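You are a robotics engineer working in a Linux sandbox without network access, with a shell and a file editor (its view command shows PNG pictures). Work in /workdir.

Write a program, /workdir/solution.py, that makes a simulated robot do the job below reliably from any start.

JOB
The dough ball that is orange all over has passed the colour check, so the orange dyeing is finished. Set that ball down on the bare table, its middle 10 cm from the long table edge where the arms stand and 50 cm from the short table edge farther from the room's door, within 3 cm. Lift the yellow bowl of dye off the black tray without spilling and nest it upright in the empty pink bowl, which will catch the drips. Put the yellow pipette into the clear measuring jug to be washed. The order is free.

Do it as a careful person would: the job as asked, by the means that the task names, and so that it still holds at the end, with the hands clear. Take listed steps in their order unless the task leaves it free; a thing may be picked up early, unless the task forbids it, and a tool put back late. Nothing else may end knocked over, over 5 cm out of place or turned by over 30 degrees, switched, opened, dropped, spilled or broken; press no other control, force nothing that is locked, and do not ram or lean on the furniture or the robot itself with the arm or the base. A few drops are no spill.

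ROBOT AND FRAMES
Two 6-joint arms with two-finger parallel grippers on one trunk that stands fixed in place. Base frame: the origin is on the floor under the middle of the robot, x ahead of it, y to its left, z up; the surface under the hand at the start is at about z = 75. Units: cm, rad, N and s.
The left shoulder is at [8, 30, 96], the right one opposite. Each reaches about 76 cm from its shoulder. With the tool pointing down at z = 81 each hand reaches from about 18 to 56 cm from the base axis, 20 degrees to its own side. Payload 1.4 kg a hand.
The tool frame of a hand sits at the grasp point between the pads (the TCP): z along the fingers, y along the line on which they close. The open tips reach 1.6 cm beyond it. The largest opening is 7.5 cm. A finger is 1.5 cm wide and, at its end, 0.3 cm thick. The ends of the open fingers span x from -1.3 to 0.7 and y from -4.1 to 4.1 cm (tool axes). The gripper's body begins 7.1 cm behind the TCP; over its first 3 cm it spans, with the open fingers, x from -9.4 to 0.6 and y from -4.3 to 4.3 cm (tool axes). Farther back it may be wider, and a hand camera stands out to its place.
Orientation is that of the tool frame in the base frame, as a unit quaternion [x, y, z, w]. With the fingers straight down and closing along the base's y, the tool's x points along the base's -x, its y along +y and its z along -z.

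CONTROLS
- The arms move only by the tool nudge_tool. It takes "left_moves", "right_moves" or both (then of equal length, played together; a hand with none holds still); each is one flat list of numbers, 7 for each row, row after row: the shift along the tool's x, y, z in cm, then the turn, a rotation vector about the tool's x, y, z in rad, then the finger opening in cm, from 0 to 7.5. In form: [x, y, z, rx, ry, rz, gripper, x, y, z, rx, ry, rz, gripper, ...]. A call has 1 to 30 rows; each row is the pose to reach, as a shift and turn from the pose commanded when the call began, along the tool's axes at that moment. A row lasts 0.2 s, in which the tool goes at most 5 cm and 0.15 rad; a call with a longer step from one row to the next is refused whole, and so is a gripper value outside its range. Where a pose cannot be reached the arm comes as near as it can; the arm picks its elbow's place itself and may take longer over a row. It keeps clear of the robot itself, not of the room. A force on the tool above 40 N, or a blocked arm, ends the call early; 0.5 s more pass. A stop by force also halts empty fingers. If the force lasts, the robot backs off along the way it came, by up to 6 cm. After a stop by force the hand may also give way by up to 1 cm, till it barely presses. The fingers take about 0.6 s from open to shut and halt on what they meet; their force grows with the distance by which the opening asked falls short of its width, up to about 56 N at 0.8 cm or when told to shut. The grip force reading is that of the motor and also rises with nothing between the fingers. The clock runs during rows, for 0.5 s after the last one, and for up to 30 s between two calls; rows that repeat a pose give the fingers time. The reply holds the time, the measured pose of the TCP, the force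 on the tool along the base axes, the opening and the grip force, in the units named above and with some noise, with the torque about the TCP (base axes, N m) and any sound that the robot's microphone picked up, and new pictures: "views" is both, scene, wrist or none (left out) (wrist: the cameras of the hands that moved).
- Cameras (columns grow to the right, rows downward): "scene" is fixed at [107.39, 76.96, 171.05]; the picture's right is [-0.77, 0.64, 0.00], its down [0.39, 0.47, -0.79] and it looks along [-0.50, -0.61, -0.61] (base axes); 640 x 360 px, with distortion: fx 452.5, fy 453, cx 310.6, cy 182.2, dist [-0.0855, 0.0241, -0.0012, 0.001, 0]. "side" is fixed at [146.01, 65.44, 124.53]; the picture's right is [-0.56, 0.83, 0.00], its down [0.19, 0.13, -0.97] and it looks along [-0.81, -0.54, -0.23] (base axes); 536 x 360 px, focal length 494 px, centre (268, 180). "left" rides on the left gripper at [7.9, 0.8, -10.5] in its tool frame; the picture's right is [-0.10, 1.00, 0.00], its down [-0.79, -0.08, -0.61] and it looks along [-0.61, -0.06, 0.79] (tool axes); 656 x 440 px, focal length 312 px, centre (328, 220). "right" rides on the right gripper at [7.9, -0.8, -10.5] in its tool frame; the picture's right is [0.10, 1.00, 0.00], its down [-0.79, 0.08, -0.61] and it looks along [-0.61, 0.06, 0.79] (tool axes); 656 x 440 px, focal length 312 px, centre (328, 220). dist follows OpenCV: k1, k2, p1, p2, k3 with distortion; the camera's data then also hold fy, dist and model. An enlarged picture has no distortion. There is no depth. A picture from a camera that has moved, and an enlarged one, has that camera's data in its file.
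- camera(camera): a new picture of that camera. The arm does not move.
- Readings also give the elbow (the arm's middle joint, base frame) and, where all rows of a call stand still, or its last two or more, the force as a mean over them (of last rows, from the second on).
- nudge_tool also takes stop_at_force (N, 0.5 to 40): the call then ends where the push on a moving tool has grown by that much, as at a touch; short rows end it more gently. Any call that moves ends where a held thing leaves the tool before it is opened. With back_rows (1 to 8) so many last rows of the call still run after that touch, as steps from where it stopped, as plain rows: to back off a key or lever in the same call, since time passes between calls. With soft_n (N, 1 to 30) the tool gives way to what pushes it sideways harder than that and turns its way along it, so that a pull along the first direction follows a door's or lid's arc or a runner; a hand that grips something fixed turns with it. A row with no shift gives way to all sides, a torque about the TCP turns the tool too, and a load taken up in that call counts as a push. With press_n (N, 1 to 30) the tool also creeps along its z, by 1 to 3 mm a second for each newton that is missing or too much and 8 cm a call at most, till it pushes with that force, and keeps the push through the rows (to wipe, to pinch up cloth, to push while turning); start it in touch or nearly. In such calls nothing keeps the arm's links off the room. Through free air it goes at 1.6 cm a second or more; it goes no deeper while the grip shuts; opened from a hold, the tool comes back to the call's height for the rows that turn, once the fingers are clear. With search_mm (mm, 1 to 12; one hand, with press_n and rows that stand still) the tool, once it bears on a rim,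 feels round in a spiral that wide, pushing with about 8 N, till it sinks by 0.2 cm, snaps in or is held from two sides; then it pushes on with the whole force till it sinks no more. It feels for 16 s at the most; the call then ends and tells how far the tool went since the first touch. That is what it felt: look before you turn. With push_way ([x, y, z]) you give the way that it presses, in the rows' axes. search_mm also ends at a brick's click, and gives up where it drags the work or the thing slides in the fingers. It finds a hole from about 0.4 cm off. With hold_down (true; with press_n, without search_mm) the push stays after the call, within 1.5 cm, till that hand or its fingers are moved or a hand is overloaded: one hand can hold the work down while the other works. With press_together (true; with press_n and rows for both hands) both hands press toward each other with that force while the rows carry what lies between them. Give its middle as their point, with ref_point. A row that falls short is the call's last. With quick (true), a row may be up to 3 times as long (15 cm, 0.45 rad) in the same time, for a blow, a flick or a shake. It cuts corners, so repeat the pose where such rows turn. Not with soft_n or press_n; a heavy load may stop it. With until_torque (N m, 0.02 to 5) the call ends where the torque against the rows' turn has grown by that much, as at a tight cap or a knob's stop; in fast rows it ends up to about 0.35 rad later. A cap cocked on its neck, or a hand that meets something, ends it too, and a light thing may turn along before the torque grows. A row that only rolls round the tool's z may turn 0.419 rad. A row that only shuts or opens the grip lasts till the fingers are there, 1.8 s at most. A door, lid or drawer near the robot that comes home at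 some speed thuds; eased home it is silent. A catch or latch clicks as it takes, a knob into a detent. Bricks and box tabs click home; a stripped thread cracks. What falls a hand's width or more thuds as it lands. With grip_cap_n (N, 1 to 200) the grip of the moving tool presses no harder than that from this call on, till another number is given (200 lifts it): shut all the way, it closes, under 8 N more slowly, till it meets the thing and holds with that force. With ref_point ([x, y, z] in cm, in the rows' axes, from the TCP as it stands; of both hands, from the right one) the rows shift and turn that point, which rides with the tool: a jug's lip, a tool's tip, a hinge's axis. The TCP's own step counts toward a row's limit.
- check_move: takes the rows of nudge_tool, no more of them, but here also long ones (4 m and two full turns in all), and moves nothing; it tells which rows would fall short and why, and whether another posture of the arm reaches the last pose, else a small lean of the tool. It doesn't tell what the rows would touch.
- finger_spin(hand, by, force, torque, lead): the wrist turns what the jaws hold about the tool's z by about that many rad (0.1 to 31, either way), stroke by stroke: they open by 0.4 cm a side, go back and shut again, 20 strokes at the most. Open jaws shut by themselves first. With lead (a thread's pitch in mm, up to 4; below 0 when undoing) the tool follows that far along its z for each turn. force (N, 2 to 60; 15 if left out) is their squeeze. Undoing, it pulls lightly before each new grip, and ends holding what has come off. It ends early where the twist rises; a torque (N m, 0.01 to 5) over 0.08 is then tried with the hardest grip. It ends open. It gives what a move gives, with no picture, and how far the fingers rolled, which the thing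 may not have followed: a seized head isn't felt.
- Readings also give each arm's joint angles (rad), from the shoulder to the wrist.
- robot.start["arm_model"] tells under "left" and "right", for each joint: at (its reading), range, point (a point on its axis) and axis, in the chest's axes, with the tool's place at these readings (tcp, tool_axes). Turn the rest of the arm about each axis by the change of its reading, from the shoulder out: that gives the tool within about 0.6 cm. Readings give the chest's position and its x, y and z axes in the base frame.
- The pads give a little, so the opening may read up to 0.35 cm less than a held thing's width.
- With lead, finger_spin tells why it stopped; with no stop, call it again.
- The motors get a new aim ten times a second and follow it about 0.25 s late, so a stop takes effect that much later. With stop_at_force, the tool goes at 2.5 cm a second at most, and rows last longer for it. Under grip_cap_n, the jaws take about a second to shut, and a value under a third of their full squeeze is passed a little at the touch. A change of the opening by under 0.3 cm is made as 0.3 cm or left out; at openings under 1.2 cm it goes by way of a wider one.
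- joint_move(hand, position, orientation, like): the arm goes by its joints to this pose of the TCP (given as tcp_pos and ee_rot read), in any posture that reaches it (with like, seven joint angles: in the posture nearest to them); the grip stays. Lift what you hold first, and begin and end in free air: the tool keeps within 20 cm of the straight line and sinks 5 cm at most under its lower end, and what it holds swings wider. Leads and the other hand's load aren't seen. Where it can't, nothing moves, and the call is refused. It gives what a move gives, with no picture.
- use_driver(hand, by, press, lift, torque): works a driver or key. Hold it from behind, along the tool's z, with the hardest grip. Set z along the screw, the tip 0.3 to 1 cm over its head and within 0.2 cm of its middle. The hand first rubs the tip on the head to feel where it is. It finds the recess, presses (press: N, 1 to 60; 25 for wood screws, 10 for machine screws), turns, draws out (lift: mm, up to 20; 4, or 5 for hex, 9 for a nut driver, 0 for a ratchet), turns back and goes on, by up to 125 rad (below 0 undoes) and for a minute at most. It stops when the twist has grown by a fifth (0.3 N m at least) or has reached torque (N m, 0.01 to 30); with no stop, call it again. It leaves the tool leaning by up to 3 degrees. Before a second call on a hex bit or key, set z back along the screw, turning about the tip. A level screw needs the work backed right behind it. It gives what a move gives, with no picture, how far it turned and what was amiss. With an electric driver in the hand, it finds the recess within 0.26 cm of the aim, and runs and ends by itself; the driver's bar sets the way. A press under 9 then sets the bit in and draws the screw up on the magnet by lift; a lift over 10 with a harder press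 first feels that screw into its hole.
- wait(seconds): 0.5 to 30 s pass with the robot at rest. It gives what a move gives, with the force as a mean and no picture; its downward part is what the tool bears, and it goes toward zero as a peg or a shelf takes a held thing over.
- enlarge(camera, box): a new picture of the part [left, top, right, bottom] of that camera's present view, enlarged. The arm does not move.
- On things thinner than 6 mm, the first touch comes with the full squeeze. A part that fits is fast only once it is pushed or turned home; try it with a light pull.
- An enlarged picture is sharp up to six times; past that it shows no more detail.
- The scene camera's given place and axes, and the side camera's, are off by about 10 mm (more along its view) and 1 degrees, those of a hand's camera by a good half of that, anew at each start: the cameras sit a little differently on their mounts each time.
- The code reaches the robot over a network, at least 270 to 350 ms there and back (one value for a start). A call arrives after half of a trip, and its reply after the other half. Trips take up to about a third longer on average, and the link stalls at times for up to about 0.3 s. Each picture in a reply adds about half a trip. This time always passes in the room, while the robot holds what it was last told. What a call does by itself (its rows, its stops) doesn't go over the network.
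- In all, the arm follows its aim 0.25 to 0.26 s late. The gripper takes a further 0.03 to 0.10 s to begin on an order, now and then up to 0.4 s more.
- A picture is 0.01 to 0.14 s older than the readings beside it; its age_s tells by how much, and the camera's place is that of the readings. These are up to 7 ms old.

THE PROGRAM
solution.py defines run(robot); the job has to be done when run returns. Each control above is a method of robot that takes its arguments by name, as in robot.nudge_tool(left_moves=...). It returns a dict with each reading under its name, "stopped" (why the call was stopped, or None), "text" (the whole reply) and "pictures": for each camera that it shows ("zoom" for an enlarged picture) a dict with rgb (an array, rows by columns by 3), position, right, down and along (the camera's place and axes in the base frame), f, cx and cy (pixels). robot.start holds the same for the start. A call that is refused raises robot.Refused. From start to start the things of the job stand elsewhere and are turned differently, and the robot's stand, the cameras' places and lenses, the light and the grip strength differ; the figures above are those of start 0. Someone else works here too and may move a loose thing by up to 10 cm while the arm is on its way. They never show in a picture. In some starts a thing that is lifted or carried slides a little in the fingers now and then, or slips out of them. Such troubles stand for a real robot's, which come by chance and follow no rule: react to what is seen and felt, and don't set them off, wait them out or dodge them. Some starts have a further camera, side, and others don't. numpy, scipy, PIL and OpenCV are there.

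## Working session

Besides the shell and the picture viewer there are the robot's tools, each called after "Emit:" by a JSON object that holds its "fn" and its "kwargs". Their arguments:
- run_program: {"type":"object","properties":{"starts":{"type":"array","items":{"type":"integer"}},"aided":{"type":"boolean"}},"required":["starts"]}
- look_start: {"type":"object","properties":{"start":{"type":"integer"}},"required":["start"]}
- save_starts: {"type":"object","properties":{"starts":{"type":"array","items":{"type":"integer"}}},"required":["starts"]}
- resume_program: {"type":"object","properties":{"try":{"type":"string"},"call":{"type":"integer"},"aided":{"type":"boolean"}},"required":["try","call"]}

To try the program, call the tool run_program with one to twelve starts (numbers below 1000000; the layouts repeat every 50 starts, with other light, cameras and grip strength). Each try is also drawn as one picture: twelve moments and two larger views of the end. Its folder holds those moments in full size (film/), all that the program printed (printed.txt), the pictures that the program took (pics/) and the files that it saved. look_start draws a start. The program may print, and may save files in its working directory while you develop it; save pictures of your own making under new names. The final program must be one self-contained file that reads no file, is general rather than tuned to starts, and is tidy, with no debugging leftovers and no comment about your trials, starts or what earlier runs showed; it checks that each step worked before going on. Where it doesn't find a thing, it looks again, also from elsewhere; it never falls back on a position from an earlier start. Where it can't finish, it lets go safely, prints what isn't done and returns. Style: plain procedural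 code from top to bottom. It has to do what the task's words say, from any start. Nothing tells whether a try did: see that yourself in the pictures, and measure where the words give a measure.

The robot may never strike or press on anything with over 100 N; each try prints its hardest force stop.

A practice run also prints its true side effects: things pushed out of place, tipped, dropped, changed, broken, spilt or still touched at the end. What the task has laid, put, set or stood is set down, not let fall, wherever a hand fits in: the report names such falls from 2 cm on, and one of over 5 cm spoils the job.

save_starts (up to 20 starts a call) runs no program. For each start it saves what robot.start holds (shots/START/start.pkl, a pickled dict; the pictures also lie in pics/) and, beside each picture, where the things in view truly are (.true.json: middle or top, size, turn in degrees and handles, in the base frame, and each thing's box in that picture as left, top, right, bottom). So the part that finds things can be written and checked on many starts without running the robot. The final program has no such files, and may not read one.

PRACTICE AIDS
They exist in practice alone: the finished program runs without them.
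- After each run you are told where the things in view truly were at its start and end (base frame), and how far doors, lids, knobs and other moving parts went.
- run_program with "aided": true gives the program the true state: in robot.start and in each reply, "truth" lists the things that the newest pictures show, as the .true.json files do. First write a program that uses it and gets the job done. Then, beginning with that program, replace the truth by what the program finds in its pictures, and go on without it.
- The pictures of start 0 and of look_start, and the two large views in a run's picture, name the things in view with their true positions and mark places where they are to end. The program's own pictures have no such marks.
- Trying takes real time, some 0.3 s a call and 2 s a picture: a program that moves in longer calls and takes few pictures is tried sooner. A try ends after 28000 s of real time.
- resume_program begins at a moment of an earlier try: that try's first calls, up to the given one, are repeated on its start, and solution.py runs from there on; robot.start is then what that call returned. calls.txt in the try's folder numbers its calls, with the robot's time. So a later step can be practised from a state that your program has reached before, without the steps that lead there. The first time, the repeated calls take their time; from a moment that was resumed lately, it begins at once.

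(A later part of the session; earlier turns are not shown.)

```bash
cd /workdir && ls src tools && wc -l src/* && cat tools/build.sh && cat src/00_head.py src/20_move.py
```

```text
src:
00_head.py
10_kin.py
20_move.py
30_truth.py
30a.py
30b.py
40_plan.py
45_look.py
50_job.py
90_dev.py

tools:
ba.py
bowl.py
build.sh
build_aided.sh
dev.py
dips.py
ends.py
exp.sh
exp1.py
falls.py
fric.py
inlog.py
kin.py
lib.py
mont.py
moves.py
multi.sh
pic.py
plans.py
plans2.py
resume.py
rp.py
seq.py
settles.py
show.sh
slide.py
slides.py
sub.py
summ.py
t_bowlplan.py
t_cal.py
t_col.py
t_err.py
t_find.py
t_match.py
t_model.py
t_near.py
t_reg.py
t_round.py
t_tilt.py
touch.py
truepose.py
   98 src/00_head.py
  111 src/10_kin.py
  192 src/20_move.py
   39 src/30_truth.py
  226 src/30a.py
  254 src/30b.py
  217 src/40_plan.py
  103 src/45_look.py
  371 src/50_job.py
   91 src/90_dev.py
 1702 total
#!/bin/sh
cd /workdir/src
PARTS="00_head.py 10_kin.py 20_move.py 30a.py 30b.py 40_plan.py 45_look.py 50_job.py"
[ "$1" = dev ] && PARTS="$PARTS 90_dev.py"
python3 - $PARTS <<'PY'
import sys
open('/workdir/solution.py','w').write('\n\n\n'.join(open(f).read().strip('\n') for f in sys.argv[1:])+'\n')
PY
python3 -m py_compile ../solution.py && wc -l ../solution.py
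"""Tidy up after the orange dyeing.

The pipette goes into the measuring jug, the all-orange ball onto its place on the
bare table, and the yellow bowl of dye into the pink bowl.

Both hand cameras first survey the table and are calibrated on it. Each step then looks
for its thing, plans a grasp that keeps clear of everything seen, looks again on the
way down, and is repeated until a last look shows that it is done. Where one arm cannot
reach both a thing and its place, it lays the thing down within reach of the other.

Lengths are in cm and angles in degrees. A pose is a pair: the TCP and the tool's axes.
"""
import re
from types import SimpleNamespace

import cv2
import numpy as np
from scipy.optimize import least_squares
from scipy.spatial import cKDTree
from scipy.spatial.distance import cdist
from scipy.spatial.transform import Rotation

UP = np.array([0.0, 0.0, 1.0])
FLAT = np.array([1.0, 1.0, 0.0])
TABLE_Z = 75.0

FROM_LONG_EDGE, FROM_SHORT_EDGE = 10.0, 50.0

BALL_RADIUS = 2.55
BOWL_RIM, PINK_RIM, BOWL_HEIGHT, BOWL_SLOPE = 5.88, 5.73, 5.5, 15.3
BOWL_PROFILE = [(0.0, 0.52), (0.3, 0.665), (0.9, 0.786), (2.05, 0.839), (3.2, 0.893), (4.35, 0.946), (5.5, 1.0)]
NESTED_RISE = 1.55
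JUG_FOOT, JUG_RIM, JUG_HEIGHT = 5.0, 6.0, 14.5
PIPETTE_LENGTH = 14.8
TRAY_HEIGHT, TRAY_BORDER = 4.2, 4.0
RESTING_HEIGHT = {"yellow": 0.2, "pink": 0.0, "ball": 2.55, "pipette": 0.5, "jug": 0.0}
GRIP_WIDTH = {"ball": (4.0, 6.0), "pipette": (0.25, 1.6), "yellow": (0.15, 1.0)}


# ---------------------------------------------------------------- geometry

def unit(v):
    return v / np.linalg.norm(v, axis=-1, keepdims=True)


def dot(a, b):
    return np.sum(a * b, axis=-1)


def apart(a, b):
    """The horizontal distance between points."""
    return np.linalg.norm((a - b) * FLAT, axis=-1)


def at_height(point, height):
    """The point moved to this height above the table."""
    return point * FLAT + np.multiply.outer(TABLE_Z + height, UP)


def level(angle):
    """The horizontal unit vector at this bearing."""
    a = np.radians(angle)
    return np.stack([np.cos(a), np.sin(a), np.zeros_like(a)], axis=-1)


def bearing(v):
    return np.degrees(np.arctan2(v[..., 1], v[..., 0]))


def wrapped(angle):
    return (angle + 180.0) % 360.0 - 180.0


def turn(axis, angle):
    """Rotation matrices about one axis by these angles."""
    angle = np.radians(np.asarray(angle, float))
    vectors = angle.reshape(-1, 1) * np.asarray(axis, float)
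    return Rotation.from_rotvec(vectors).as_matrix().reshape(angle.shape + (3, 3))


def righting(up):
    """The rotation that stands a slightly tilted direction upright."""
    return Rotation.from_rotvec(np.cross(up, UP)).as_matrix()


def tool_frame(heading, tilt, roll=0.0):
    """Fingers down, tilted toward the heading, and rolled about themselves."""
    return turn(UP, heading) @ turn([0, -1, 0], tilt) @ np.diag([-1.0, 1.0, -1.0]) @ turn(UP, roll)


def angle_between(frame_a, frame_b):
    return np.degrees(Rotation.from_matrix(frame_a.T @ frame_b).magnitude())


def combinations(*choices):
    return [grid.ravel().astype(float) for grid in np.meshgrid(*choices, indexing="ij")]


# ---------------------------------------------------------------- moving

FRICTION = np.array([0.22, 0.72, 0.5, 0.43, 0.35, 0.32])
BACKLASH = np.array([0.15, 0.0, 0.0, 0.0, 0.0, 0.0])
LEAST_BEND, MOST_NUDGE = 9.0, 1.5
WIDE = 7.5


class Stopped(Exception):
    """A move has ended early: the hand met something, or lost what it held."""


def read_pose(reply, hand):
    return np.array(reply[hand + "_tcp_pos"]), Rotation.from_quat(reply[hand + "_ee_rot"]).as_matrix()


def new_arm(robot, hand):
    """An arm's state: its last reply and command, what it holds, its failed grasps and its calibration."""
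    return SimpleNamespace(robot=robot, hand=hand, reply=robot.start, command=read_pose(robot.start, hand),
                           opening=WIDE, held=None, failed=[], sag=np.zeros(6), play=np.zeros(6), way=np.zeros(6),
                           error=np.zeros(6), shift=np.zeros(3), mount=np.zeros(3), balance=np.ones(3))


def read_joints(arm):
    return joints_of(arm.hand, *read_pose(arm.reply, arm.hand))[0]


def true_pose(arm, joints):
    """Where the tool really is when the motors read these angles."""
    tcp, frame = pose_of(arm.hand, joints + arm.error)
    return tcp + arm.shift, frame


def tool_pose(arm):
    return true_pose(arm, read_joints(arm) + arm.play)


def finger_gap(arm):
    return arm.reply[arm.hand + "_finger_gap"]


def holds(arm):
    """Whether the fingers are still held apart by the thing that they have taken."""
    return finger_gap(arm) > 0.7 * GRIP_WIDTH[arm.held.name][0] and "left the tool" not in (arm.reply["stopped"] or "")


def stay(arm):
    """Tell a stopped arm outright to stay where it is, so that its command is known again."""
    arm.command = read_pose(arm.reply, arm.hand)
    tcp, frame = pose_of(arm.hand, motor_angles(arm, *tool_pose(arm), arm.sag))
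    arm.robot.joint_move(hand=arm.hand, like=arm.reply[arm.hand + "_joint angles"],
                         position=tcp.tolist(), orientation=Rotation.from_matrix(frame).as_quat().tolist())
    arm.command = tcp, frame


def send(arm, commands, **options):
    """Play these commanded poses as rows."""
    for first in range(0, len(commands), 30):
        (origin, axes), before = arm.command, read_joints(arm)
        rows = [[*(axes.T @ (tcp - origin)), *Rotation.from_matrix(axes.T @ frame).as_rotvec(), arm.opening]
                for tcp, frame in commands[first:first + 30]]
        arm.reply = arm.robot.nudge_tool(**{arm.hand + "_moves": np.ravel(rows).tolist()}, **options)
        arm.command = commands[first + len(rows) - 1]
        arm.play = np.clip(arm.play + before - read_joints(arm), -BACKLASH, BACKLASH)
        fell_short = any(float(cm) > 0.5 for cm in re.findall(r"short by ([\d.]+) cm", arm.reply["text"]))
        if arm.reply["stopped"] or fell_short:
            stay(arm)
            raise Stopped(arm.reply["stopped"] or "the pose is out of reach")
        if arm.held and not holds(arm):
            raise Stopped("the fingers are empty")


def set_fingers(arm, opening, rows=4, **options):
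    arm.opening = opening
    send(arm, [arm.command] * rows, **options)


def relax(arm):
    """Stop pressing: command the pose that the tool has."""
    arm.sag, arm.way = np.zeros(6), np.zeros(6)
    send(arm, path(arm, arm.command, read_pose(arm.reply, arm.hand), 12.0))


def path(arm, start, end, speed):
    """Poses a row apart that start and end softly, on a line that is straight unless it would overstretch the arm."""
    (first, first_stretch), (last, last_stretch) = (joints_of(arm.hand, *pose) for pose in (start, end))
    swept = abs(last[0] - first[0]) + abs(np.sum(last[1:4] - first[1:4])) + np.abs(last[4:] - first[4:]).sum()
    count = int(1.5 * max(np.linalg.norm(end[0] - start[0]) / (0.2 * speed), swept / min(6.0, 0.7 * speed))) + 2
    time = np.arange(1, count + 1) / count
    share = (time * time * (3 - 2 * time))[:, None]
    tcp = start[0] + share * (end[0] - start[0])
    frame = np.array([pose_of(arm.hand, joints)[1] for joints in first + share * (last - first)])
    excess = joints_of(arm.hand, tcp, frame)[1] - max(first_stretch, last_stretch, EASY_STRETCH)
    return list(zip(tcp - excess.clip(min=0)[:, None] * level(heading_to(arm.hand, tcp)), frame))


def motor_angles(arm, tcp, frame, sag):
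    """The angles to ask of the motors for this pose, if the tool sags by this shift and turn."""
    frame = Rotation.from_rotvec(sag[3:]).as_matrix() @ frame
    angles = joints_of(arm.hand, tcp + sag[:3] - arm.shift, frame)[0] - arm.error
    return angles + max(angles[2] + LEAST_BEND, 0.0) * np.array([0.0, 0.5, -1.0, 0.5, 0.0, 0.0])


def follow(arm, poses, touching=False):
    """Go through these poses, leading each joint by what friction holds it back, and learn the sag."""
    at = motor_angles(arm, *tool_pose(arm), arm.sag)
    lead, commands = joints_of(arm.hand, *arm.command)[0] - at, []
    for pose in poses:
        goal = motor_angles(arm, *pose, arm.sag)
        moving = np.abs(goal - at) > 0.1
        arm.way = np.where(moving, np.sign(goal - at), arm.way)
        wanted = np.where(moving, arm.way * (FRICTION + BACKLASH), lead.clip(-MOST_NUDGE, MOST_NUDGE))
        at, lead = np.where(moving, goal, at), lead + (wanted - lead).clip(-MOST_NUDGE, MOST_NUDGE)
        commands.append(pose_of(arm.hand, at + lead))
    send(arm, commands + commands[-1:] * 2)
    if not touching:
        tcp, frame = tool_pose(arm)
        short = np.concatenate([poses[-1][0] - tcp, Rotation.from_matrix(poses[-1][1] @ frame.T).as_rotvec()])
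        most = np.repeat([2.0, 0.06], 3)
        arm.sag = np.clip(arm.sag + 0.6 * short, -most, most)


def within_reach(arm, tcp, frame):
    """The pose, drawn toward the arm's base as far as it takes to reach it."""
    nearer = tcp - np.arange(0, 30, 0.25)[:, None] * level(heading_to(arm.hand, tcp))
    return nearer[np.argmax(reach_margin(arm, nearer, frame[None].repeat(len(nearer), axis=0)) > 0)], frame


def move(arm, tcp, frame, speed=6.0, touching=False):
    follow(arm, path(arm, tool_pose(arm), within_reach(arm, tcp, frame), speed), touching)


def settle(arm, tcp, frame, speed=5.0):
    """Go straight to a pose, then nudge each joint by what it is still off."""
    if np.linalg.norm(tool_pose(arm)[0] - tcp) > 1.0:
        move(arm, tcp, frame, speed)
    for boldness in (0.7, 0.55, 0.4, 0.4, 0.4, 0.4):
        at = tool_pose(arm)[0]
        if np.linalg.norm(at - tcp) < 0.3:
            break
        off = motor_angles(arm, tcp, frame, np.zeros(6)) - motor_angles(arm, *tool_pose(arm), np.zeros(6))
        off = np.where(np.abs(off) > 0.1, off.clip(-MOST_NUDGE, MOST_NUDGE), 0.0)
        before, arm.way = arm.way, np.where(off, np.sign(off), arm.way)
        command = joints_of(arm.hand, *arm.command)[0] + off + boldness * (arm.way - before) * (FRICTION + BACKLASH)
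        send(arm, path(arm, arm.command, pose_of(arm.hand, command), 3.0))
        if np.linalg.norm(at - tcp) > 1.2 and np.linalg.norm(tool_pose(arm)[0] - at) < 0.25:
            arm.failed.append((tcp, frame))
            raise Stopped("the hand is blocked")


def rise(arm, height, speed=6.0):
    tcp, frame = tool_pose(arm)
    move(arm, tcp + height * UP, frame, speed)


def clearance(arm, poses, things):
    """The room that the hand, and what it holds, has at each of these poses."""
    tcp, frame = (np.array(part) for part in zip(*poses))
    free = room(arm, tcp, frame, max(arm.opening, finger_gap(arm)), things)
    if arm.held:
        points = placed(arm.held.outline, tcp, frame)
        free = np.min([free, gap_to(things, points), points[..., 2].min(axis=1) - TABLE_Z], axis=0)
    return free


def travel(arm, tcp, frame, things, speed=14.0, margin=2.0):
    """Go to a pose: straight if the way is clear by this margin, else over the lowest height that is."""
    ends = [tool_pose(arm), within_reach(arm, tcp, frame)]
    tight = clearance(arm, ends, things)
    for z in np.arange(min(p[2] for p, _ in ends), TABLE_Z + 35, 1.0):
        stops = [within_reach(arm, p + max(z - p[2], 0) * UP, f) for p, f in ends]
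        way = path(arm, *stops, 6.0)
        wanted = (tight + 0.3 * cdist([p for p, _ in way], [p for p, _ in ends])).min(axis=1).clip(max=margin)
        if (clearance(arm, way, things) > wanted - 0.2).all():
            break
    stops = ends[:1] + [stop for stop, (p, _) in zip(stops, ends) if z > p[2] + 0.1] + ends[1:]
    follow(arm, [pose for a, b in zip(stops, stops[1:]) for pose in path(arm, a, b, speed)])


def lookout(hand, heading, distance, height, tilt):
    return arm_base(hand) + distance * level(heading) + (TABLE_Z + height) * UP, tool_frame(heading, tilt)


def resting_pose(arm):
    return lookout(arm.hand, 20 * SIDE[arm.hand], 26, 24, 10)


def park(arm, things):
    if np.linalg.norm(tool_pose(arm)[0] - resting_pose(arm)[0]) > 3:
        travel(arm, *resting_pose(arm), things)
```

```bash
cd /workdir && cat src/50_job.py
```

```text
# ---------------------------------------------------------------- taking and setting down

GRIP_FORCE = {"ball": 4.5, "pipette": 10.0, "yellow": 200.0}
RELEASE_OPENING = {"ball": WIDE, "pipette": 2.4, "yellow": BOWL_OPENING}
EASING_SHUT = (2.6, 2.2, 1.8, 1.4, 1.0)
LIGHT_GRIP = 4.0
BOWL_MARGIN = 3.0
MOST_DIP, MOST_LEAN, RISE_PER_DIP, PIVOT_HEIGHT = 18, 5.5, 0.09, 3.8


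def close_in(w, name, plan):
    """Come down on a thing, looking twice more; the grasp as last seen, or None if things have been moved."""
    arm, tcp, frame = plan.arm, plan.tcp, plan.frame
    make_way(w, arm)
    for step, distance in enumerate([FAR_LOOK, NEAR_LOOK[name], FAR_LOOK]):
        arm.opening = plan.opening if step else WIDE
        travel(arm, tcp + distance * way_back(frame), frame, obstacles(w), 6.0 if step else 14.0)
        shows, thing = see(w, arm, name), w.things[name]
        turned = wrapped(thing.heading - plan.thing.heading)
        tcp, frame = thing.middle + turn(UP, turned) @ (plan.tcp - plan.thing.middle), turn(UP, turned) @ plan.frame
        if (not shows and distance == FAR_LOOK or apart(thing.middle, plan.thing.middle) > 2.5 or abs(turned) > 12
                or room(arm, tcp[None], frame[None], plan.opening, obstacles(w, name, "pink"))[0] < 0.1):
            break
        if shows and step:
            return tcp, frame
    arm.failed.append((plan.tcp, plan.frame))
    rise(arm, 5.0)
    return None


def grip(w, name, arm, tcp, frame):
    """Shut the fingers on a thing, on the full bowl in small steps, or back off if they miss it; tell which."""
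    for opening in EASING_SHUT if name == "yellow" else ():
        set_fingers(arm, opening, 1, grip_cap_n=LIGHT_GRIP)
    set_fingers(arm, 0.0, 8, grip_cap_n=GRIP_FORCE[name])
    if not GRIP_WIDTH[name][0] < finger_gap(arm) < GRIP_WIDTH[name][1]:
        arm.failed.append((tcp, frame))
        back_off(arm, name)
        return False
    arm.held = in_hand(name, w.things.pop(name), tcp, frame, tool_pose(arm))
    return True


def in_hand(name, thing, tcp, frame, put_back):
    """A held thing, in tool axes, with the pose at which it would stand in its old place again."""
    return SimpleNamespace(name=name, middle=(thing.middle - tcp) @ frame, axis=level(thing.heading) @ frame,
                           up=thing.up @ frame, outline=(outline_of(name, thing) - tcp) @ frame, put_back=put_back)


def back_off(arm, name):
    """Open the fingers and draw them clear of a thing."""
    set_fingers(arm, RELEASE_OPENING[name], 5)
    tcp, frame = tool_pose(arm)
    move(arm, tcp + 3.0 * way_back(frame), frame, 3.0)
    rise(arm, 5.0)


def note_let_go(w, arm):
    """The hand no longer holds its thing, which should now lie right below it."""
    (tcp, frame), held, arm.held = tool_pose(arm), arm.held, None
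    w.things[held.name] = new_thing(at_height(tcp + frame @ held.middle, RESTING_HEIGHT[held.name]),
                                    bearing(frame @ held.axis))


def set_down(w, arm, tcp, frame, speed=7.0):
    """Carry the held thing to where it touches down with the tool at this pose, and let go of it."""
    name = arm.held.name
    travel(arm, tcp + 3.0 * UP, frame, obstacles(w), speed)
    settle(arm, tcp + 1.2 * UP, frame, 4.0)
    move(arm, tcp - 0.4 * UP, frame, 2.0, touching=True)
    relax(arm)
    note_let_go(w, arm)
    back_off(arm, name)


def free_hands(w):
    """Put back whatever is still held, and lift the hands clear."""
    for arm in w.arms:
        if arm.held and not holds(arm):
            w.bowl_dropped |= arm.held.name == "yellow"
            note_let_go(w, arm)
        if arm.held:
            make_way(w, arm)
            set_down(w, arm, *arm.held.put_back, 5.0)
        elif tool_pose(arm)[0][2] < TABLE_Z + 18:
            arm.sag = np.zeros(6)
            set_fingers(arm, min(finger_gap(arm) + 2.0, WIDE))
            rise(arm, HOVER)


# ---------------------------------------------------------------- the pipette

def take_pipette(w, plan):
    grasp = close_in(w, "pipette", plan)
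    if grasp is None:
        return False
    arm, (tcp, frame) = plan.arm, grasp
    settle(arm, tcp + 1.2 * UP, frame)
    move(arm, tcp - 0.6 * UP, frame, 2.0, touching=True)
    relax(arm)
    if not grip(w, "pipette", arm, tcp, frame):
        return False
    rise(arm, 4.0)
    return True


def stand_in_jug(w, arm):
    """Lower the held pipette into the jug, once a second look has shown that the jug is still there."""
    end, jug = arm.held.middle + PIPETTE_LENGTH / 2 * arm.held.axis, None
    for _ in range(3):
        make_way(w, arm)
        face(w, arm, w.things["jug"].middle, NEAR)
        if not see(w, arm, "jug") and not watch(w, arm, "jug"):
            break
        seen_twice = jug and apart(w.things["jug"].middle, jug.middle) < 1.0
        jug, way = w.things["jug"], plan_insertion(w, arm, end, arm.held.axis)
        if way is None:
            break
        travel(arm, *way.above, obstacles(w), 10.0)
        settle(arm, *way.above)
        if not seen_twice and watch(w, arm, "jug") and apart(w.things["jug"].middle, jug.middle) > 1.5:
            continue
        w.things["jug"] = jug
        move(arm, *way.inside, 5.0, touching=True)
        arm.held = None
        set_fingers(arm, RELEASE_OPENING["pipette"], 5)
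        move(arm, *way.above, 6.0)
        return
    free_hands(w)
    look_for(w, "jug")


def handle_pipette(w):
    """Stand the pipette in the jug, or first lay it where the arm nearer to the jug can take it the right way."""
    if not ("jug" in w.things or look_for(w, "jug")) or not look_for(w, "pipette"):
        return w.things.pop("pipette", None) is not None
    washer = by_nearness(w, w.things["jug"].middle)[0]
    plan = plan_washing(w, washer)
    if plan:
        if take_pipette(w, plan):
            stand_in_jug(w, washer)
        return True
    plan = plan_relaying(w, washer)
    if plan and take_pipette(w, plan):
        frame = turn(UP, plan.turn) @ plan.frame
        set_down(w, plan.arm, plan.place - frame @ plan.arm.held.middle, frame, 9.0)
    return plan is not None


def pipette_done(w):
    """Whether the pipette shows in the jug from two sides, or from one and nowhere else."""
    if "pipette" in w.things or "jug" not in w.things:
        return False
    sides = []
    for arm in by_nearness(w, w.things["jug"].middle)[::-1]:
        make_way(w, arm)
        face(w, arm, w.things["jug"].middle, NEAR)
        view = look(arm)
        see(w, arm, "jug", view)
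        sides.append(in_jug(view, w.things["jug"]))
    return all(sides) or any(sides) and not look_for(w, "pipette")


# ---------------------------------------------------------------- the ball

def handle_ball(w):
    """Set the ball down at its place, or first where the other arm can reach it."""
    plan = "ball" in w.things and plan_ball(w)
    grasp = plan and close_in(w, "ball", plan)
    if grasp:
        arm, frame = plan.arm, turn(UP, plan.turn) @ plan.frame
        settle(arm, *grasp, 4.0)
        w.ball_set_down = False
        if grip(w, "ball", arm, *tool_pose(arm)):
            rise(arm, 3.0, 4.0)
            set_down(w, arm, plan.place - frame @ arm.held.middle, frame)
            w.ball_set_down = True
    return bool(plan)


def ball_done(w):
    return look_for(w, "ball") and w.ball_set_down and apart(w.things["ball"].middle, w.target) < 1.3


# ---------------------------------------------------------------- the bowl

def lift_bowl(arm):
    """Take up the full bowl's weight, which bends the arm down and in, and lift it straight up."""
    tcp, frame = tool_pose(arm)
    outward = level(heading_to(arm.hand, tcp))
    arm.sag += np.concatenate([0.7 * outward + 1.2 * UP, np.radians(2.2) * np.cross(outward, UP)])
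    move(arm, tcp + 3.0 * UP, frame, 3.0)


def look_at_held_bowl(arm):
    """Note how the bowl hangs in the fingers, and give the view."""
    view, held = look(arm), arm.held
    bowl = track(view, "yellow", view.hidden, view.tcp + view.frame @ held.middle, (0.6, 0.8, 6.0))
    if bowl and bowl.cover > 0.4:
        slide = (bowl.middle - view.tcp) @ view.frame - held.middle
        tcp, frame = held.put_back
        arm.held = in_hand("yellow", bowl, view.tcp, view.frame, (tcp - frame @ slide, frame))
    return view


def fingertips(arm):
    return hand_outline(arm.hand, finger_gap(arm))[:6]


def pinch_depth(arm):
    """How far the fingers reach below the held bowl's rim."""
    return BOWL_HEIGHT - dot(fingertips(arm) - arm.held.middle, arm.held.up).min()


def over_pink(w, arm, frame, height):
    """The pose at which the held bowl's foot is this high over the middle of the pink bowl."""
    return at_height(w.things["pink"].middle, height) - frame @ arm.held.middle, frame


def let_bowl_in(w, arm, upright):
    """Dip the bowl's far side till it rests in the pink one with the fingers clear of that, and let go."""
    for dip in range(MOST_DIP + 1):
        tcp, frame = over_pink(w, arm, dipped(upright, dip), NESTED_RISE + RISE_PER_DIP * dip)
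        tcp -= PIVOT_HEIGHT * (frame @ arm.held.up) * FLAT
        if (tcp + fingertips(arm) @ frame.T)[:, 2].min() > TABLE_Z + BOWL_HEIGHT + 0.3:
            break
    move(arm, tcp, frame, 2.0, touching=True)
    unloading = -0.6 * arm.sag
    frame = Rotation.from_rotvec(unloading[3:]).as_matrix() @ frame
    move(arm, tcp - 0.3 * UP + unloading[:3], frame, 1.5, touching=True)
    arm.held, arm.sag = None, np.zeros(6)
    w.things["yellow"] = new_thing(at_height(w.things["pink"].middle, NESTED_RISE))
    set_fingers(arm, 0.0, 4, grip_cap_n=LIGHT_GRIP)
    back_off(arm, "yellow")


def nest_bowl(w, arm):
    """Line the held bowl up over the pink one by sight, and lower it in."""
    for _ in range(5):
        frame = plan_nesting(w, arm)
        if frame is None:
            break
        above = over_pink(w, arm, frame, BOWL_HEIGHT + BOWL_MARGIN)
        travel(arm, *above, obstacles(w), 6.0, BOWL_MARGIN)
        settle(arm, *above, 3.0)
        if not see(w, arm, "pink", look_at_held_bowl(arm)) and not watch(w, arm, "pink"):
            break
        (tcp, axes), frame = tool_pose(arm), levelled(arm)
        if apart(tcp, over_pink(w, arm, frame, 0.0)[0]) > 0.7 or angle_between(axes, frame) > 4:
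            continue
        entered = over_pink(w, arm, frame, BOWL_HEIGHT - 1.2)
        move(arm, *entered, 3.0, touching=True)
        if tool_pose(arm)[0][2] > entered[0][2] + 0.8:
            rise(arm, 3.0, 3.0)
            continue
        let_bowl_in(w, arm, frame)
        return
    free_hands(w)


def leans(bowl):
    return bowl.up[2] < np.cos(np.radians(MOST_LEAN))


def note_nested(w, bowl):
    w.things.update(yellow=bowl, pink=new_thing(at_height(bowl.middle + PIVOT_HEIGHT * bowl.up, 0.0)))


def bowl_in_pink(w):
    """Whether the yellow bowl stands or leans at the pink one's place, raised on it, with pink showing below."""
    yellow, pink = w.things.get("yellow"), w.things.get("pink")
    if not (yellow and pink) or apart(yellow.middle, pink.middle) > BOWL_RIM:
        return False
    for arm in by_nearness(w, pink.middle):
        make_way(w, arm)
        face(w, arm, yellow.middle, NEAR)
        view = look(arm)
        bowl = track(view, "yellow", view.hidden, at_height(yellow.middle, NESTED_RISE), (2.0, 0.7, 10.0))
        if bowl and in_pink(view, bowl):
            note_nested(w, bowl)
            return True
    return False


def straighten_bowl(w):
    """Press the high side of the leaning bowl's rim gently down with the fingertips."""
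    plan = best_of(plan_straightening(w, arm) for arm in w.arms)
    if plan:
        arm = plan.arm
        make_way(w, arm)
        arm.opening = 0.0
        travel(arm, plan.raised + 4.0 * UP, plan.frame, obstacles(w), 8.0)
        settle(arm, plan.raised + 1.0 * UP, plan.frame, 3.0)
        move(arm, plan.seated, plan.frame, 1.2, touching=True)
        rise(arm, HOVER)
    return plan is not None


def handle_bowl(w):
    if bowl_in_pink(w):
        return not leans(w.things["yellow"]) or straighten_bowl(w)
    plan = look_for(w, "pink") and look_for(w, "yellow") and plan_bowl(w)
    grasp = plan and close_in(w, "yellow", plan)
    if grasp:
        arm, (tcp, frame) = plan.arm, grasp
        settle(arm, tcp, frame, 3.0)
        if np.linalg.norm(tool_pose(arm)[0] - tcp) > 0.5:
            back_off(arm, "yellow")
        elif grip(w, "yellow", arm, tcp, dipped(frame, np.degrees(np.arcsin(abs(frame[2, 1]))) - BOWL_SLOPE)):
            lift_bowl(arm)
            look_at_held_bowl(arm)
            if pinch_depth(arm) > SAFE_PINCH:
                nest_bowl(w, arm)
            else:
                free_hands(w)
    return bool(plan)


def bowl_done(w):
    return bowl_in_pink(w) and not leans(w.things["yellow"])


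# ---------------------------------------------------------------- the job

STEPS = [("the pipette is not in the jug", handle_pipette, pipette_done),
         ("the orange ball is not at its place", handle_ball, ball_done),
         ("the yellow bowl is not nested in the pink one", handle_bowl, bowl_done)]
ATTEMPTS = 6


def guarded(w, action, after_stop):
    """What the action tells; if a move is cut short, get the hands free and tell after_stop."""
    for retry in range(4):
        try:
            if not retry:
                return action(w)
            free_hands(w)
            break
        except (Stopped, w.robot.Refused) as reason:
            print("A move was cut short:", reason)
    return after_stop


def carry_out(w, handle, done):
    """Repeat a step until a look shows that it is done, or there is no way left to do it."""
    for _ in range(ATTEMPTS):
        if guarded(w, done, False):
            return True
        if not guarded(w, handle, True):
            break
    return guarded(w, done, False)


def park_both(w):
    for arm in w.arms:
        park(arm, obstacles(w))


def run(robot):
    w = SimpleNamespace(robot=robot, arms=[new_arm(robot, hand) for hand in SIDE], things={},
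                        table=None, clutter=None, ball_set_down=False, bowl_dropped=False)
    if not any(guarded(w, survey, False) for _ in range(2)):
        print("Nothing is done: the table's edges were not found.")
        return
    for _, handle, done in STEPS:
        carry_out(w, handle, done)
    left_over = [words for words, handle, done in STEPS if not carry_out(w, handle, done)]
    guarded(w, park_both, None)
    print("Not done: " + "; ".join(left_over) + "." if left_over else "All three steps are done.")
    if w.bowl_dropped:
        print("The yellow bowl slipped out of the fingers on the way, so dye may be spilled.")
```

```bash
cd /workdir && sh tools/build.sh final && cat src/40_plan.py && ls runs | tail -15
```

```text
1574 ../solution.py
# ---------------------------------------------------------------- planning

LEAST_EASE, ENOUGH_EASE = 0.6, 2.0
HOVER, FAR_LOOK = 7.0, 9.0
NEAR_LOOK = {"ball": 4.2, "pipette": 4.2, "yellow": 5.6}
PIPETTE_OPENING, BOWL_OPENING = 3.0, 3.0
DEEP_PINCH, SAFE_PINCH = 3.5, 2.5


def obstacles(w, *left_out):
    """All that stands on the table, but for the named things."""
    return cKDTree(np.vstack([w.clutter] + [outline_of(name, thing) for name, thing in w.things.items()
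                                            if name not in left_out]))


def table_spots(w, step):
    """A grid over the part of the table that lies before the robot."""
    inward, along = combinations(np.arange(4.0, 24.0, step), np.arange(-36.0, 36.0, step))
    along -= dot(w.table.corner, w.table.along)
    return w.table.corner + inward[:, None] * w.table.inward + along[:, None] * w.table.along


def options(**columns):
    return SimpleNamespace(**columns)


def ball_grasps(arm, middle):
    swerve, tilt = combinations(np.arange(-60, 61, 10), np.arange(10, 51, 5))
    frame = tool_frame(heading_to(arm.hand, middle) + swerve, tilt)
    return options(tcp=middle - frame @ [-0.3, 0.0, 0.3], frame=frame, opening=WIDE,
                   cost=0.012 * tilt + 0.003 * abs(swerve))


def bowl_grasps(arm, middle):
    """Deep pinches of the near rim, the fingers along the wall and the middle of their pads square on it."""
    swerve, extra, lean, roll = combinations(np.arange(-90, 91, 15), [0, 4, 8, 12], np.arange(-40, 41, 10), [-90, 90])
    heading = heading_to(arm.hand, middle) + swerve
    frame = tool_frame(heading, BOWL_SLOPE + extra, roll) @ turn([0, 1, 0], lean)
    rim = middle + BOWL_HEIGHT * UP - (BOWL_RIM - 0.2) * level(heading)
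    pads = rim + DEEP_PINCH / 2 * tool_frame(heading, BOWL_SLOPE)[..., 2]
    return options(tcp=pads - frame @ [-0.3, 0.0, 1.6 - DEEP_PINCH / 2], frame=frame, opening=BOWL_OPENING,
                   cost=0.05 * extra + 0.012 * abs(lean) + 0.001 * abs(swerve))


def dipped(frame, angle):
    """The tool's axes, tipped so that the far side of the bowl in its pinch goes down by this angle."""
    return turn(unit(np.cross(UP, frame[2, 1] * frame[:, 1])), angle) @ frame


def levelled(arm):
    """The tool's axes, nearest to its present ones, with which the held bowl is upright."""
    frame = tool_pose(arm)[1]
    return righting(frame @ arm.held.up) @ frame


def stem_poses(hand, point, heading, tilt, lean):
    """Fingertips on the table astride the stem, tilted along it toward the heading and leaning across it."""
    frame = turn(UP, heading) @ turn([1, 0, 0], lean) @ tool_frame(180, -tilt)
    tips = placed(hand_outline(hand, 0.8)[:6], np.zeros((len(frame), 3)), frame)
    return at_height(point - frame @ [-0.4, 0.0, 1.2], -tips[..., 2].min(axis=1)), frame


def carrying_grasps(arm, pipette):
    """Grasps of the pipette's stem near its balance point."""
    flip, tilt, lean = combinations([0, 180], np.arange(-50, 31, 5), [-10, -5, 0, 5, 10])
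    tcp, frame = stem_poses(arm.hand, pipette.middle, pipette.heading + flip, tilt, lean)
    return options(tcp=tcp, frame=frame, opening=PIPETTE_OPENING, cost=(tilt / 45) ** 2 + 0.05 * abs(lean))


def hanging_grasps(arm, middle, heading, tilt, lean):
    """Grasps near the pipette's thin end, from which the bulb hangs down once the hand is tilted."""
    tcp, frame = stem_poses(arm.hand, middle - 3.6 * level(heading), heading, tilt, lean)
    return options(tcp=tcp, frame=frame, opening=PIPETTE_OPENING, cost=0.04 * (35 - tilt) + 0.05 * abs(lean))


def way_back(frame):
    """The direction in which the hand comes to a thing and leaves it."""
    return unit(UP - frame[..., 2])


def grasp_ease(arm, grasps, things):
    """The ease of each grasp and of the ways to and from it; a grasp like a failed one counts less."""
    ways = (0.0, HOVER / 2 * UP, HOVER * UP, FAR_LOOK * way_back(grasps.frame))
    poses = [(grasps.tcp + way, grasps.frame) for way in ways]
    ease = np.minimum(ease_of(arm, poses, grasps.opening, things), ENOUGH_EASE)
    for tcp, frame in arm.failed:
        ease -= 0.4 * ((apart(grasps.tcp, tcp) < 2.0) & (angle_between(frame, grasps.frame) < 12))
    return ease


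def plan_transfer(w, arm, name, grasps, places, things):
    """The best pair of a grasp and a place for this arm, or None if no pair will do."""
    thing, spin = w.things[name], turn(UP, places.turn)
    take, plan = grasp_ease(arm, grasps, things), None
    for i in np.argsort(grasps.cost - take):
        if take[i] < LEAST_EASE or plan and take[i] - grasps.cost[i] - places.cost.min() < plan.score + 0.1:
            continue
        puts = options(tcp=places.middle + spin @ (grasps.tcp[i] - thing.middle), frame=spin @ grasps.frame[i],
                       opening=grasps.opening)
        ease = np.minimum(grasp_ease(arm, puts, things), take[i])
        score = ease - grasps.cost[i] - places.cost
        j = np.argmax(np.where(ease < LEAST_EASE, -np.inf, score))
        if ease[j] >= LEAST_EASE and (plan is None or score[j] > plan.score):
            plan = SimpleNamespace(arm=arm, thing=thing, tcp=grasps.tcp[i], frame=grasps.frame[i], score=score[j],
                                   opening=grasps.opening, place=places.middle[j], turn=places.turn[j])
    return plan


def round_places(middles, cost=0.0):
    """Places for a round thing, which may be set down turned any way."""
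    middles = np.atleast_2d(middles)
    index, angle = combinations(np.arange(len(middles)), np.arange(-90, 91, 15))
    index = index.astype(int)
    return options(middle=middles[index], turn=angle, cost=np.resize(cost, len(middles))[index] + 0.002 * abs(angle))


def plan_ball(w):
    """Straight to the ball's place if an arm reaches both with ease, else to a free spot nearer to that place."""
    ball, things = w.things["ball"], obstacles(w, "ball")
    goal = at_height(w.target, 0.93 * BALL_RADIUS)
    spots = at_height(table_spots(w, 3.0), 0.93 * BALL_RADIUS)
    spots = spots[(gap_to(things, at_height(spots, 1.0)[:, None]) > 3.9) & (inside_edge(w, spots) > 6)]
    spots = spots[apart(spots, goal) < apart(ball.middle, goal) - 8]
    cost = np.maximum(0.04 * np.max([apart(spots, arm_base(hand)) for hand in SIDE], axis=0) - 1.0, 1.0)
    best = np.argsort(cost)[:12]
    places = round_places(np.vstack([goal, spots[best]]), np.append(0.0, cost[best]))
    return best_of(plan_transfer(w, arm, "ball", ball_grasps(arm, ball.middle), places, things) for arm in w.arms)


def plan_bowl(w):
    places = round_places(w.things["pink"].middle + NESTED_RISE * UP)
    things = obstacles(w, "yellow", "pink")
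    return best_of(plan_transfer(w, arm, "yellow", bowl_grasps(arm, w.things["yellow"].middle), places, things)
                   for arm in w.arms)


def plan_straightening(w, arm):
    """Where the shut fingertips meet the high rim of the leaning bowl, and where that rim belongs; or None."""
    bowl, high = w.things["yellow"], bearing(-w.things["yellow"].up)
    flip, swerve, tilt, lean = combinations([0, 180], np.arange(-40, 41, 20),
                                            np.arange(-20, 21, 10), np.arange(-30, 31, 10))
    frame = tool_frame(high + flip + swerve, tilt) @ turn([1, 0, 0], lean)
    rim, tips = BOWL_HEIGHT * UP + (BOWL_RIM - 0.15) * level(high), frame @ [-0.15, 0.0, 1.6]
    raised = bowl.middle + rim @ righting(bowl.up) - tips
    seated = at_height(w.things["pink"].middle, NESTED_RISE) + rim - tips
    ease = grasp_ease(arm, options(tcp=seated, frame=frame, opening=0.0), obstacles(w, "yellow", "pink"))
    score = np.where(ease < LEAST_EASE, -np.inf, ease - 0.03 * abs(tilt) - 0.015 * abs(lean) - 0.01 * abs(swerve))
    i = np.argmax(score)
    plan = SimpleNamespace(arm=arm, raised=raised[i], seated=seated[i], frame=frame[i], score=score[i])
    return plan if ease[i] >= LEAST_EASE else None


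def plan_nesting(w, arm):
    """The turn of the hand, as near as may be to its present one, with which the held bowl goes into the pink one."""
    angle = np.arange(-120, 121, 5.0)
    frame = turn(UP, angle) @ levelled(arm)
    tcp = at_height(w.things["pink"].middle, NESTED_RISE) - frame @ arm.held.middle
    ease = grasp_ease(arm, options(tcp=tcp, frame=frame, opening=BOWL_OPENING), obstacles(w, "pink"))
    return frame[np.argmax(ease - 0.004 * abs(angle))] if ease.max() > 0.3 else None


def plan_insertion(w, arm, end, axis):
    """How to stand a held pipette in the jug, given its lower end and its axis in tool axes."""
    jug, things = w.things["jug"].middle, obstacles(w, "pipette")
    swerve, tilt, ahead, short = combinations(np.arange(-20, 21, 10), np.arange(25, 76, 5),
                                              np.arange(-4, 3.1), [0, 0.7, 1.4, 2.5])
    heading = heading_to(arm.hand, jug) + swerve
    frame = tool_frame(heading, tilt)
    low = at_height(jug + ahead[:, None] * level(heading), 0.6 + short)
    tcp = low - frame @ end
    ease = ease_of(arm, [(tcp, frame)], 2.4, things)
    wall = np.minimum(JUG_RIM - apart(low - PIPETTE_LENGTH * frame @ axis, jug), JUG_FOOT - abs(ahead)) - 0.6
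    ease = np.minimum(ease, wall)
    score = np.minimum(ease, 1.8) - 0.3 * short - 0.002 * abs(swerve) + 0.5 * (frame @ axis)[:, 2]
    for i in np.argsort(-score)[:60]:
        frames = tool_frame(heading[i], tilt[i] + np.arange(0, 46, 5))
        above = at_height(jug + min(ahead[i], 0) / 2 * level(heading[i]), JUG_HEIGHT + 2.5) - frames @ end
        for k in np.flatnonzero((reach_margin(arm, above, frames) > 0.5) & (ease[i] > LEAST_EASE)):
            way = [np.array(part) for part in zip(*path(arm, (above[k], frames[k]), (tcp[i], frame[i]), 12.0))]
            if room(arm, *way, 2.4, things).min() > ease[i] - 0.3 and reach_margin(arm, *way).min() > 0:
                return SimpleNamespace(above=(above[k], frames[k]), inside=(tcp[i], frame[i]), score=score[i])
    return None


def plan_washing(w, arm):
    """A grasp of the pipette with which this arm can stand it in the jug."""
    pipette = w.things["pipette"]
    tilt, lean = combinations([25, 30, 35], [-10, -5, 0, 5, 10])
    grasps = hanging_grasps(arm, pipette.middle, np.full(len(tilt), pipette.heading), tilt, lean)
    ease = grasp_ease(arm, grasps, obstacles(w, "pipette"))
    i = np.argmax(np.where(ease < 1.0, -np.inf, ease - grasps.cost))
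    axis = level(pipette.heading)
    end = (pipette.middle + PIPETTE_LENGTH / 2 * axis - grasps.tcp[i]) @ grasps.frame[i]
    if ease[i] < 1.0 or plan_insertion(w, arm, end, axis @ grasps.frame[i]) is None:
        return None
    return SimpleNamespace(arm=arm, thing=pipette, tcp=grasps.tcp[i], frame=grasps.frame[i],
                           opening=grasps.opening, end=end, axis=axis @ grasps.frame[i])


def plan_relaying(w, washer):
    """How to lay the pipette where the washing arm can take it the right way."""
    pipette, things = w.things["pipette"], obstacles(w, "pipette")
    spots = table_spots(w, 2.0)
    index, heading = combinations(np.arange(len(spots)), np.arange(0, 360, 10))
    middle = at_height(spots[index.astype(int)], pipette.middle[2] - TABLE_Z)
    body = middle[:, None] + np.linspace(-0.5, 0.5, 9)[:, None] * PIPETTE_LENGTH * level(heading)[:, None]
    free = np.minimum(gap_to(things, body) - 1.0, inside_edge(w, body).min(axis=1))
    middle, heading, free = middle[free > 1.2], heading[free > 1.2], free[free > 1.2]
    ease = grasp_ease(washer, hanging_grasps(washer, middle, heading, np.full(len(heading), 25.0), 0 * heading), things)
    cost = 0.02 * apart(middle, pipette.middle) - 0.5 * np.minimum(free, 3.0) - ease
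    good = [i for i in np.argsort(cost) if ease[i] > 1.5][:150]
    if not good:
        return None
    places = options(middle=middle[good], turn=wrapped(heading[good] - pipette.heading), cost=cost[good])
    return best_of(plan_transfer(w, arm, "pipette", carrying_grasps(arm, pipette), places, things) for arm in w.arms)


054_start135
054_start157
055_start110
056_start250
056_start253
056_start256
056_start259
056_start262
056_start265
056_start268
056_start271
056_start274
056_start277
056_start280
056_start283
```

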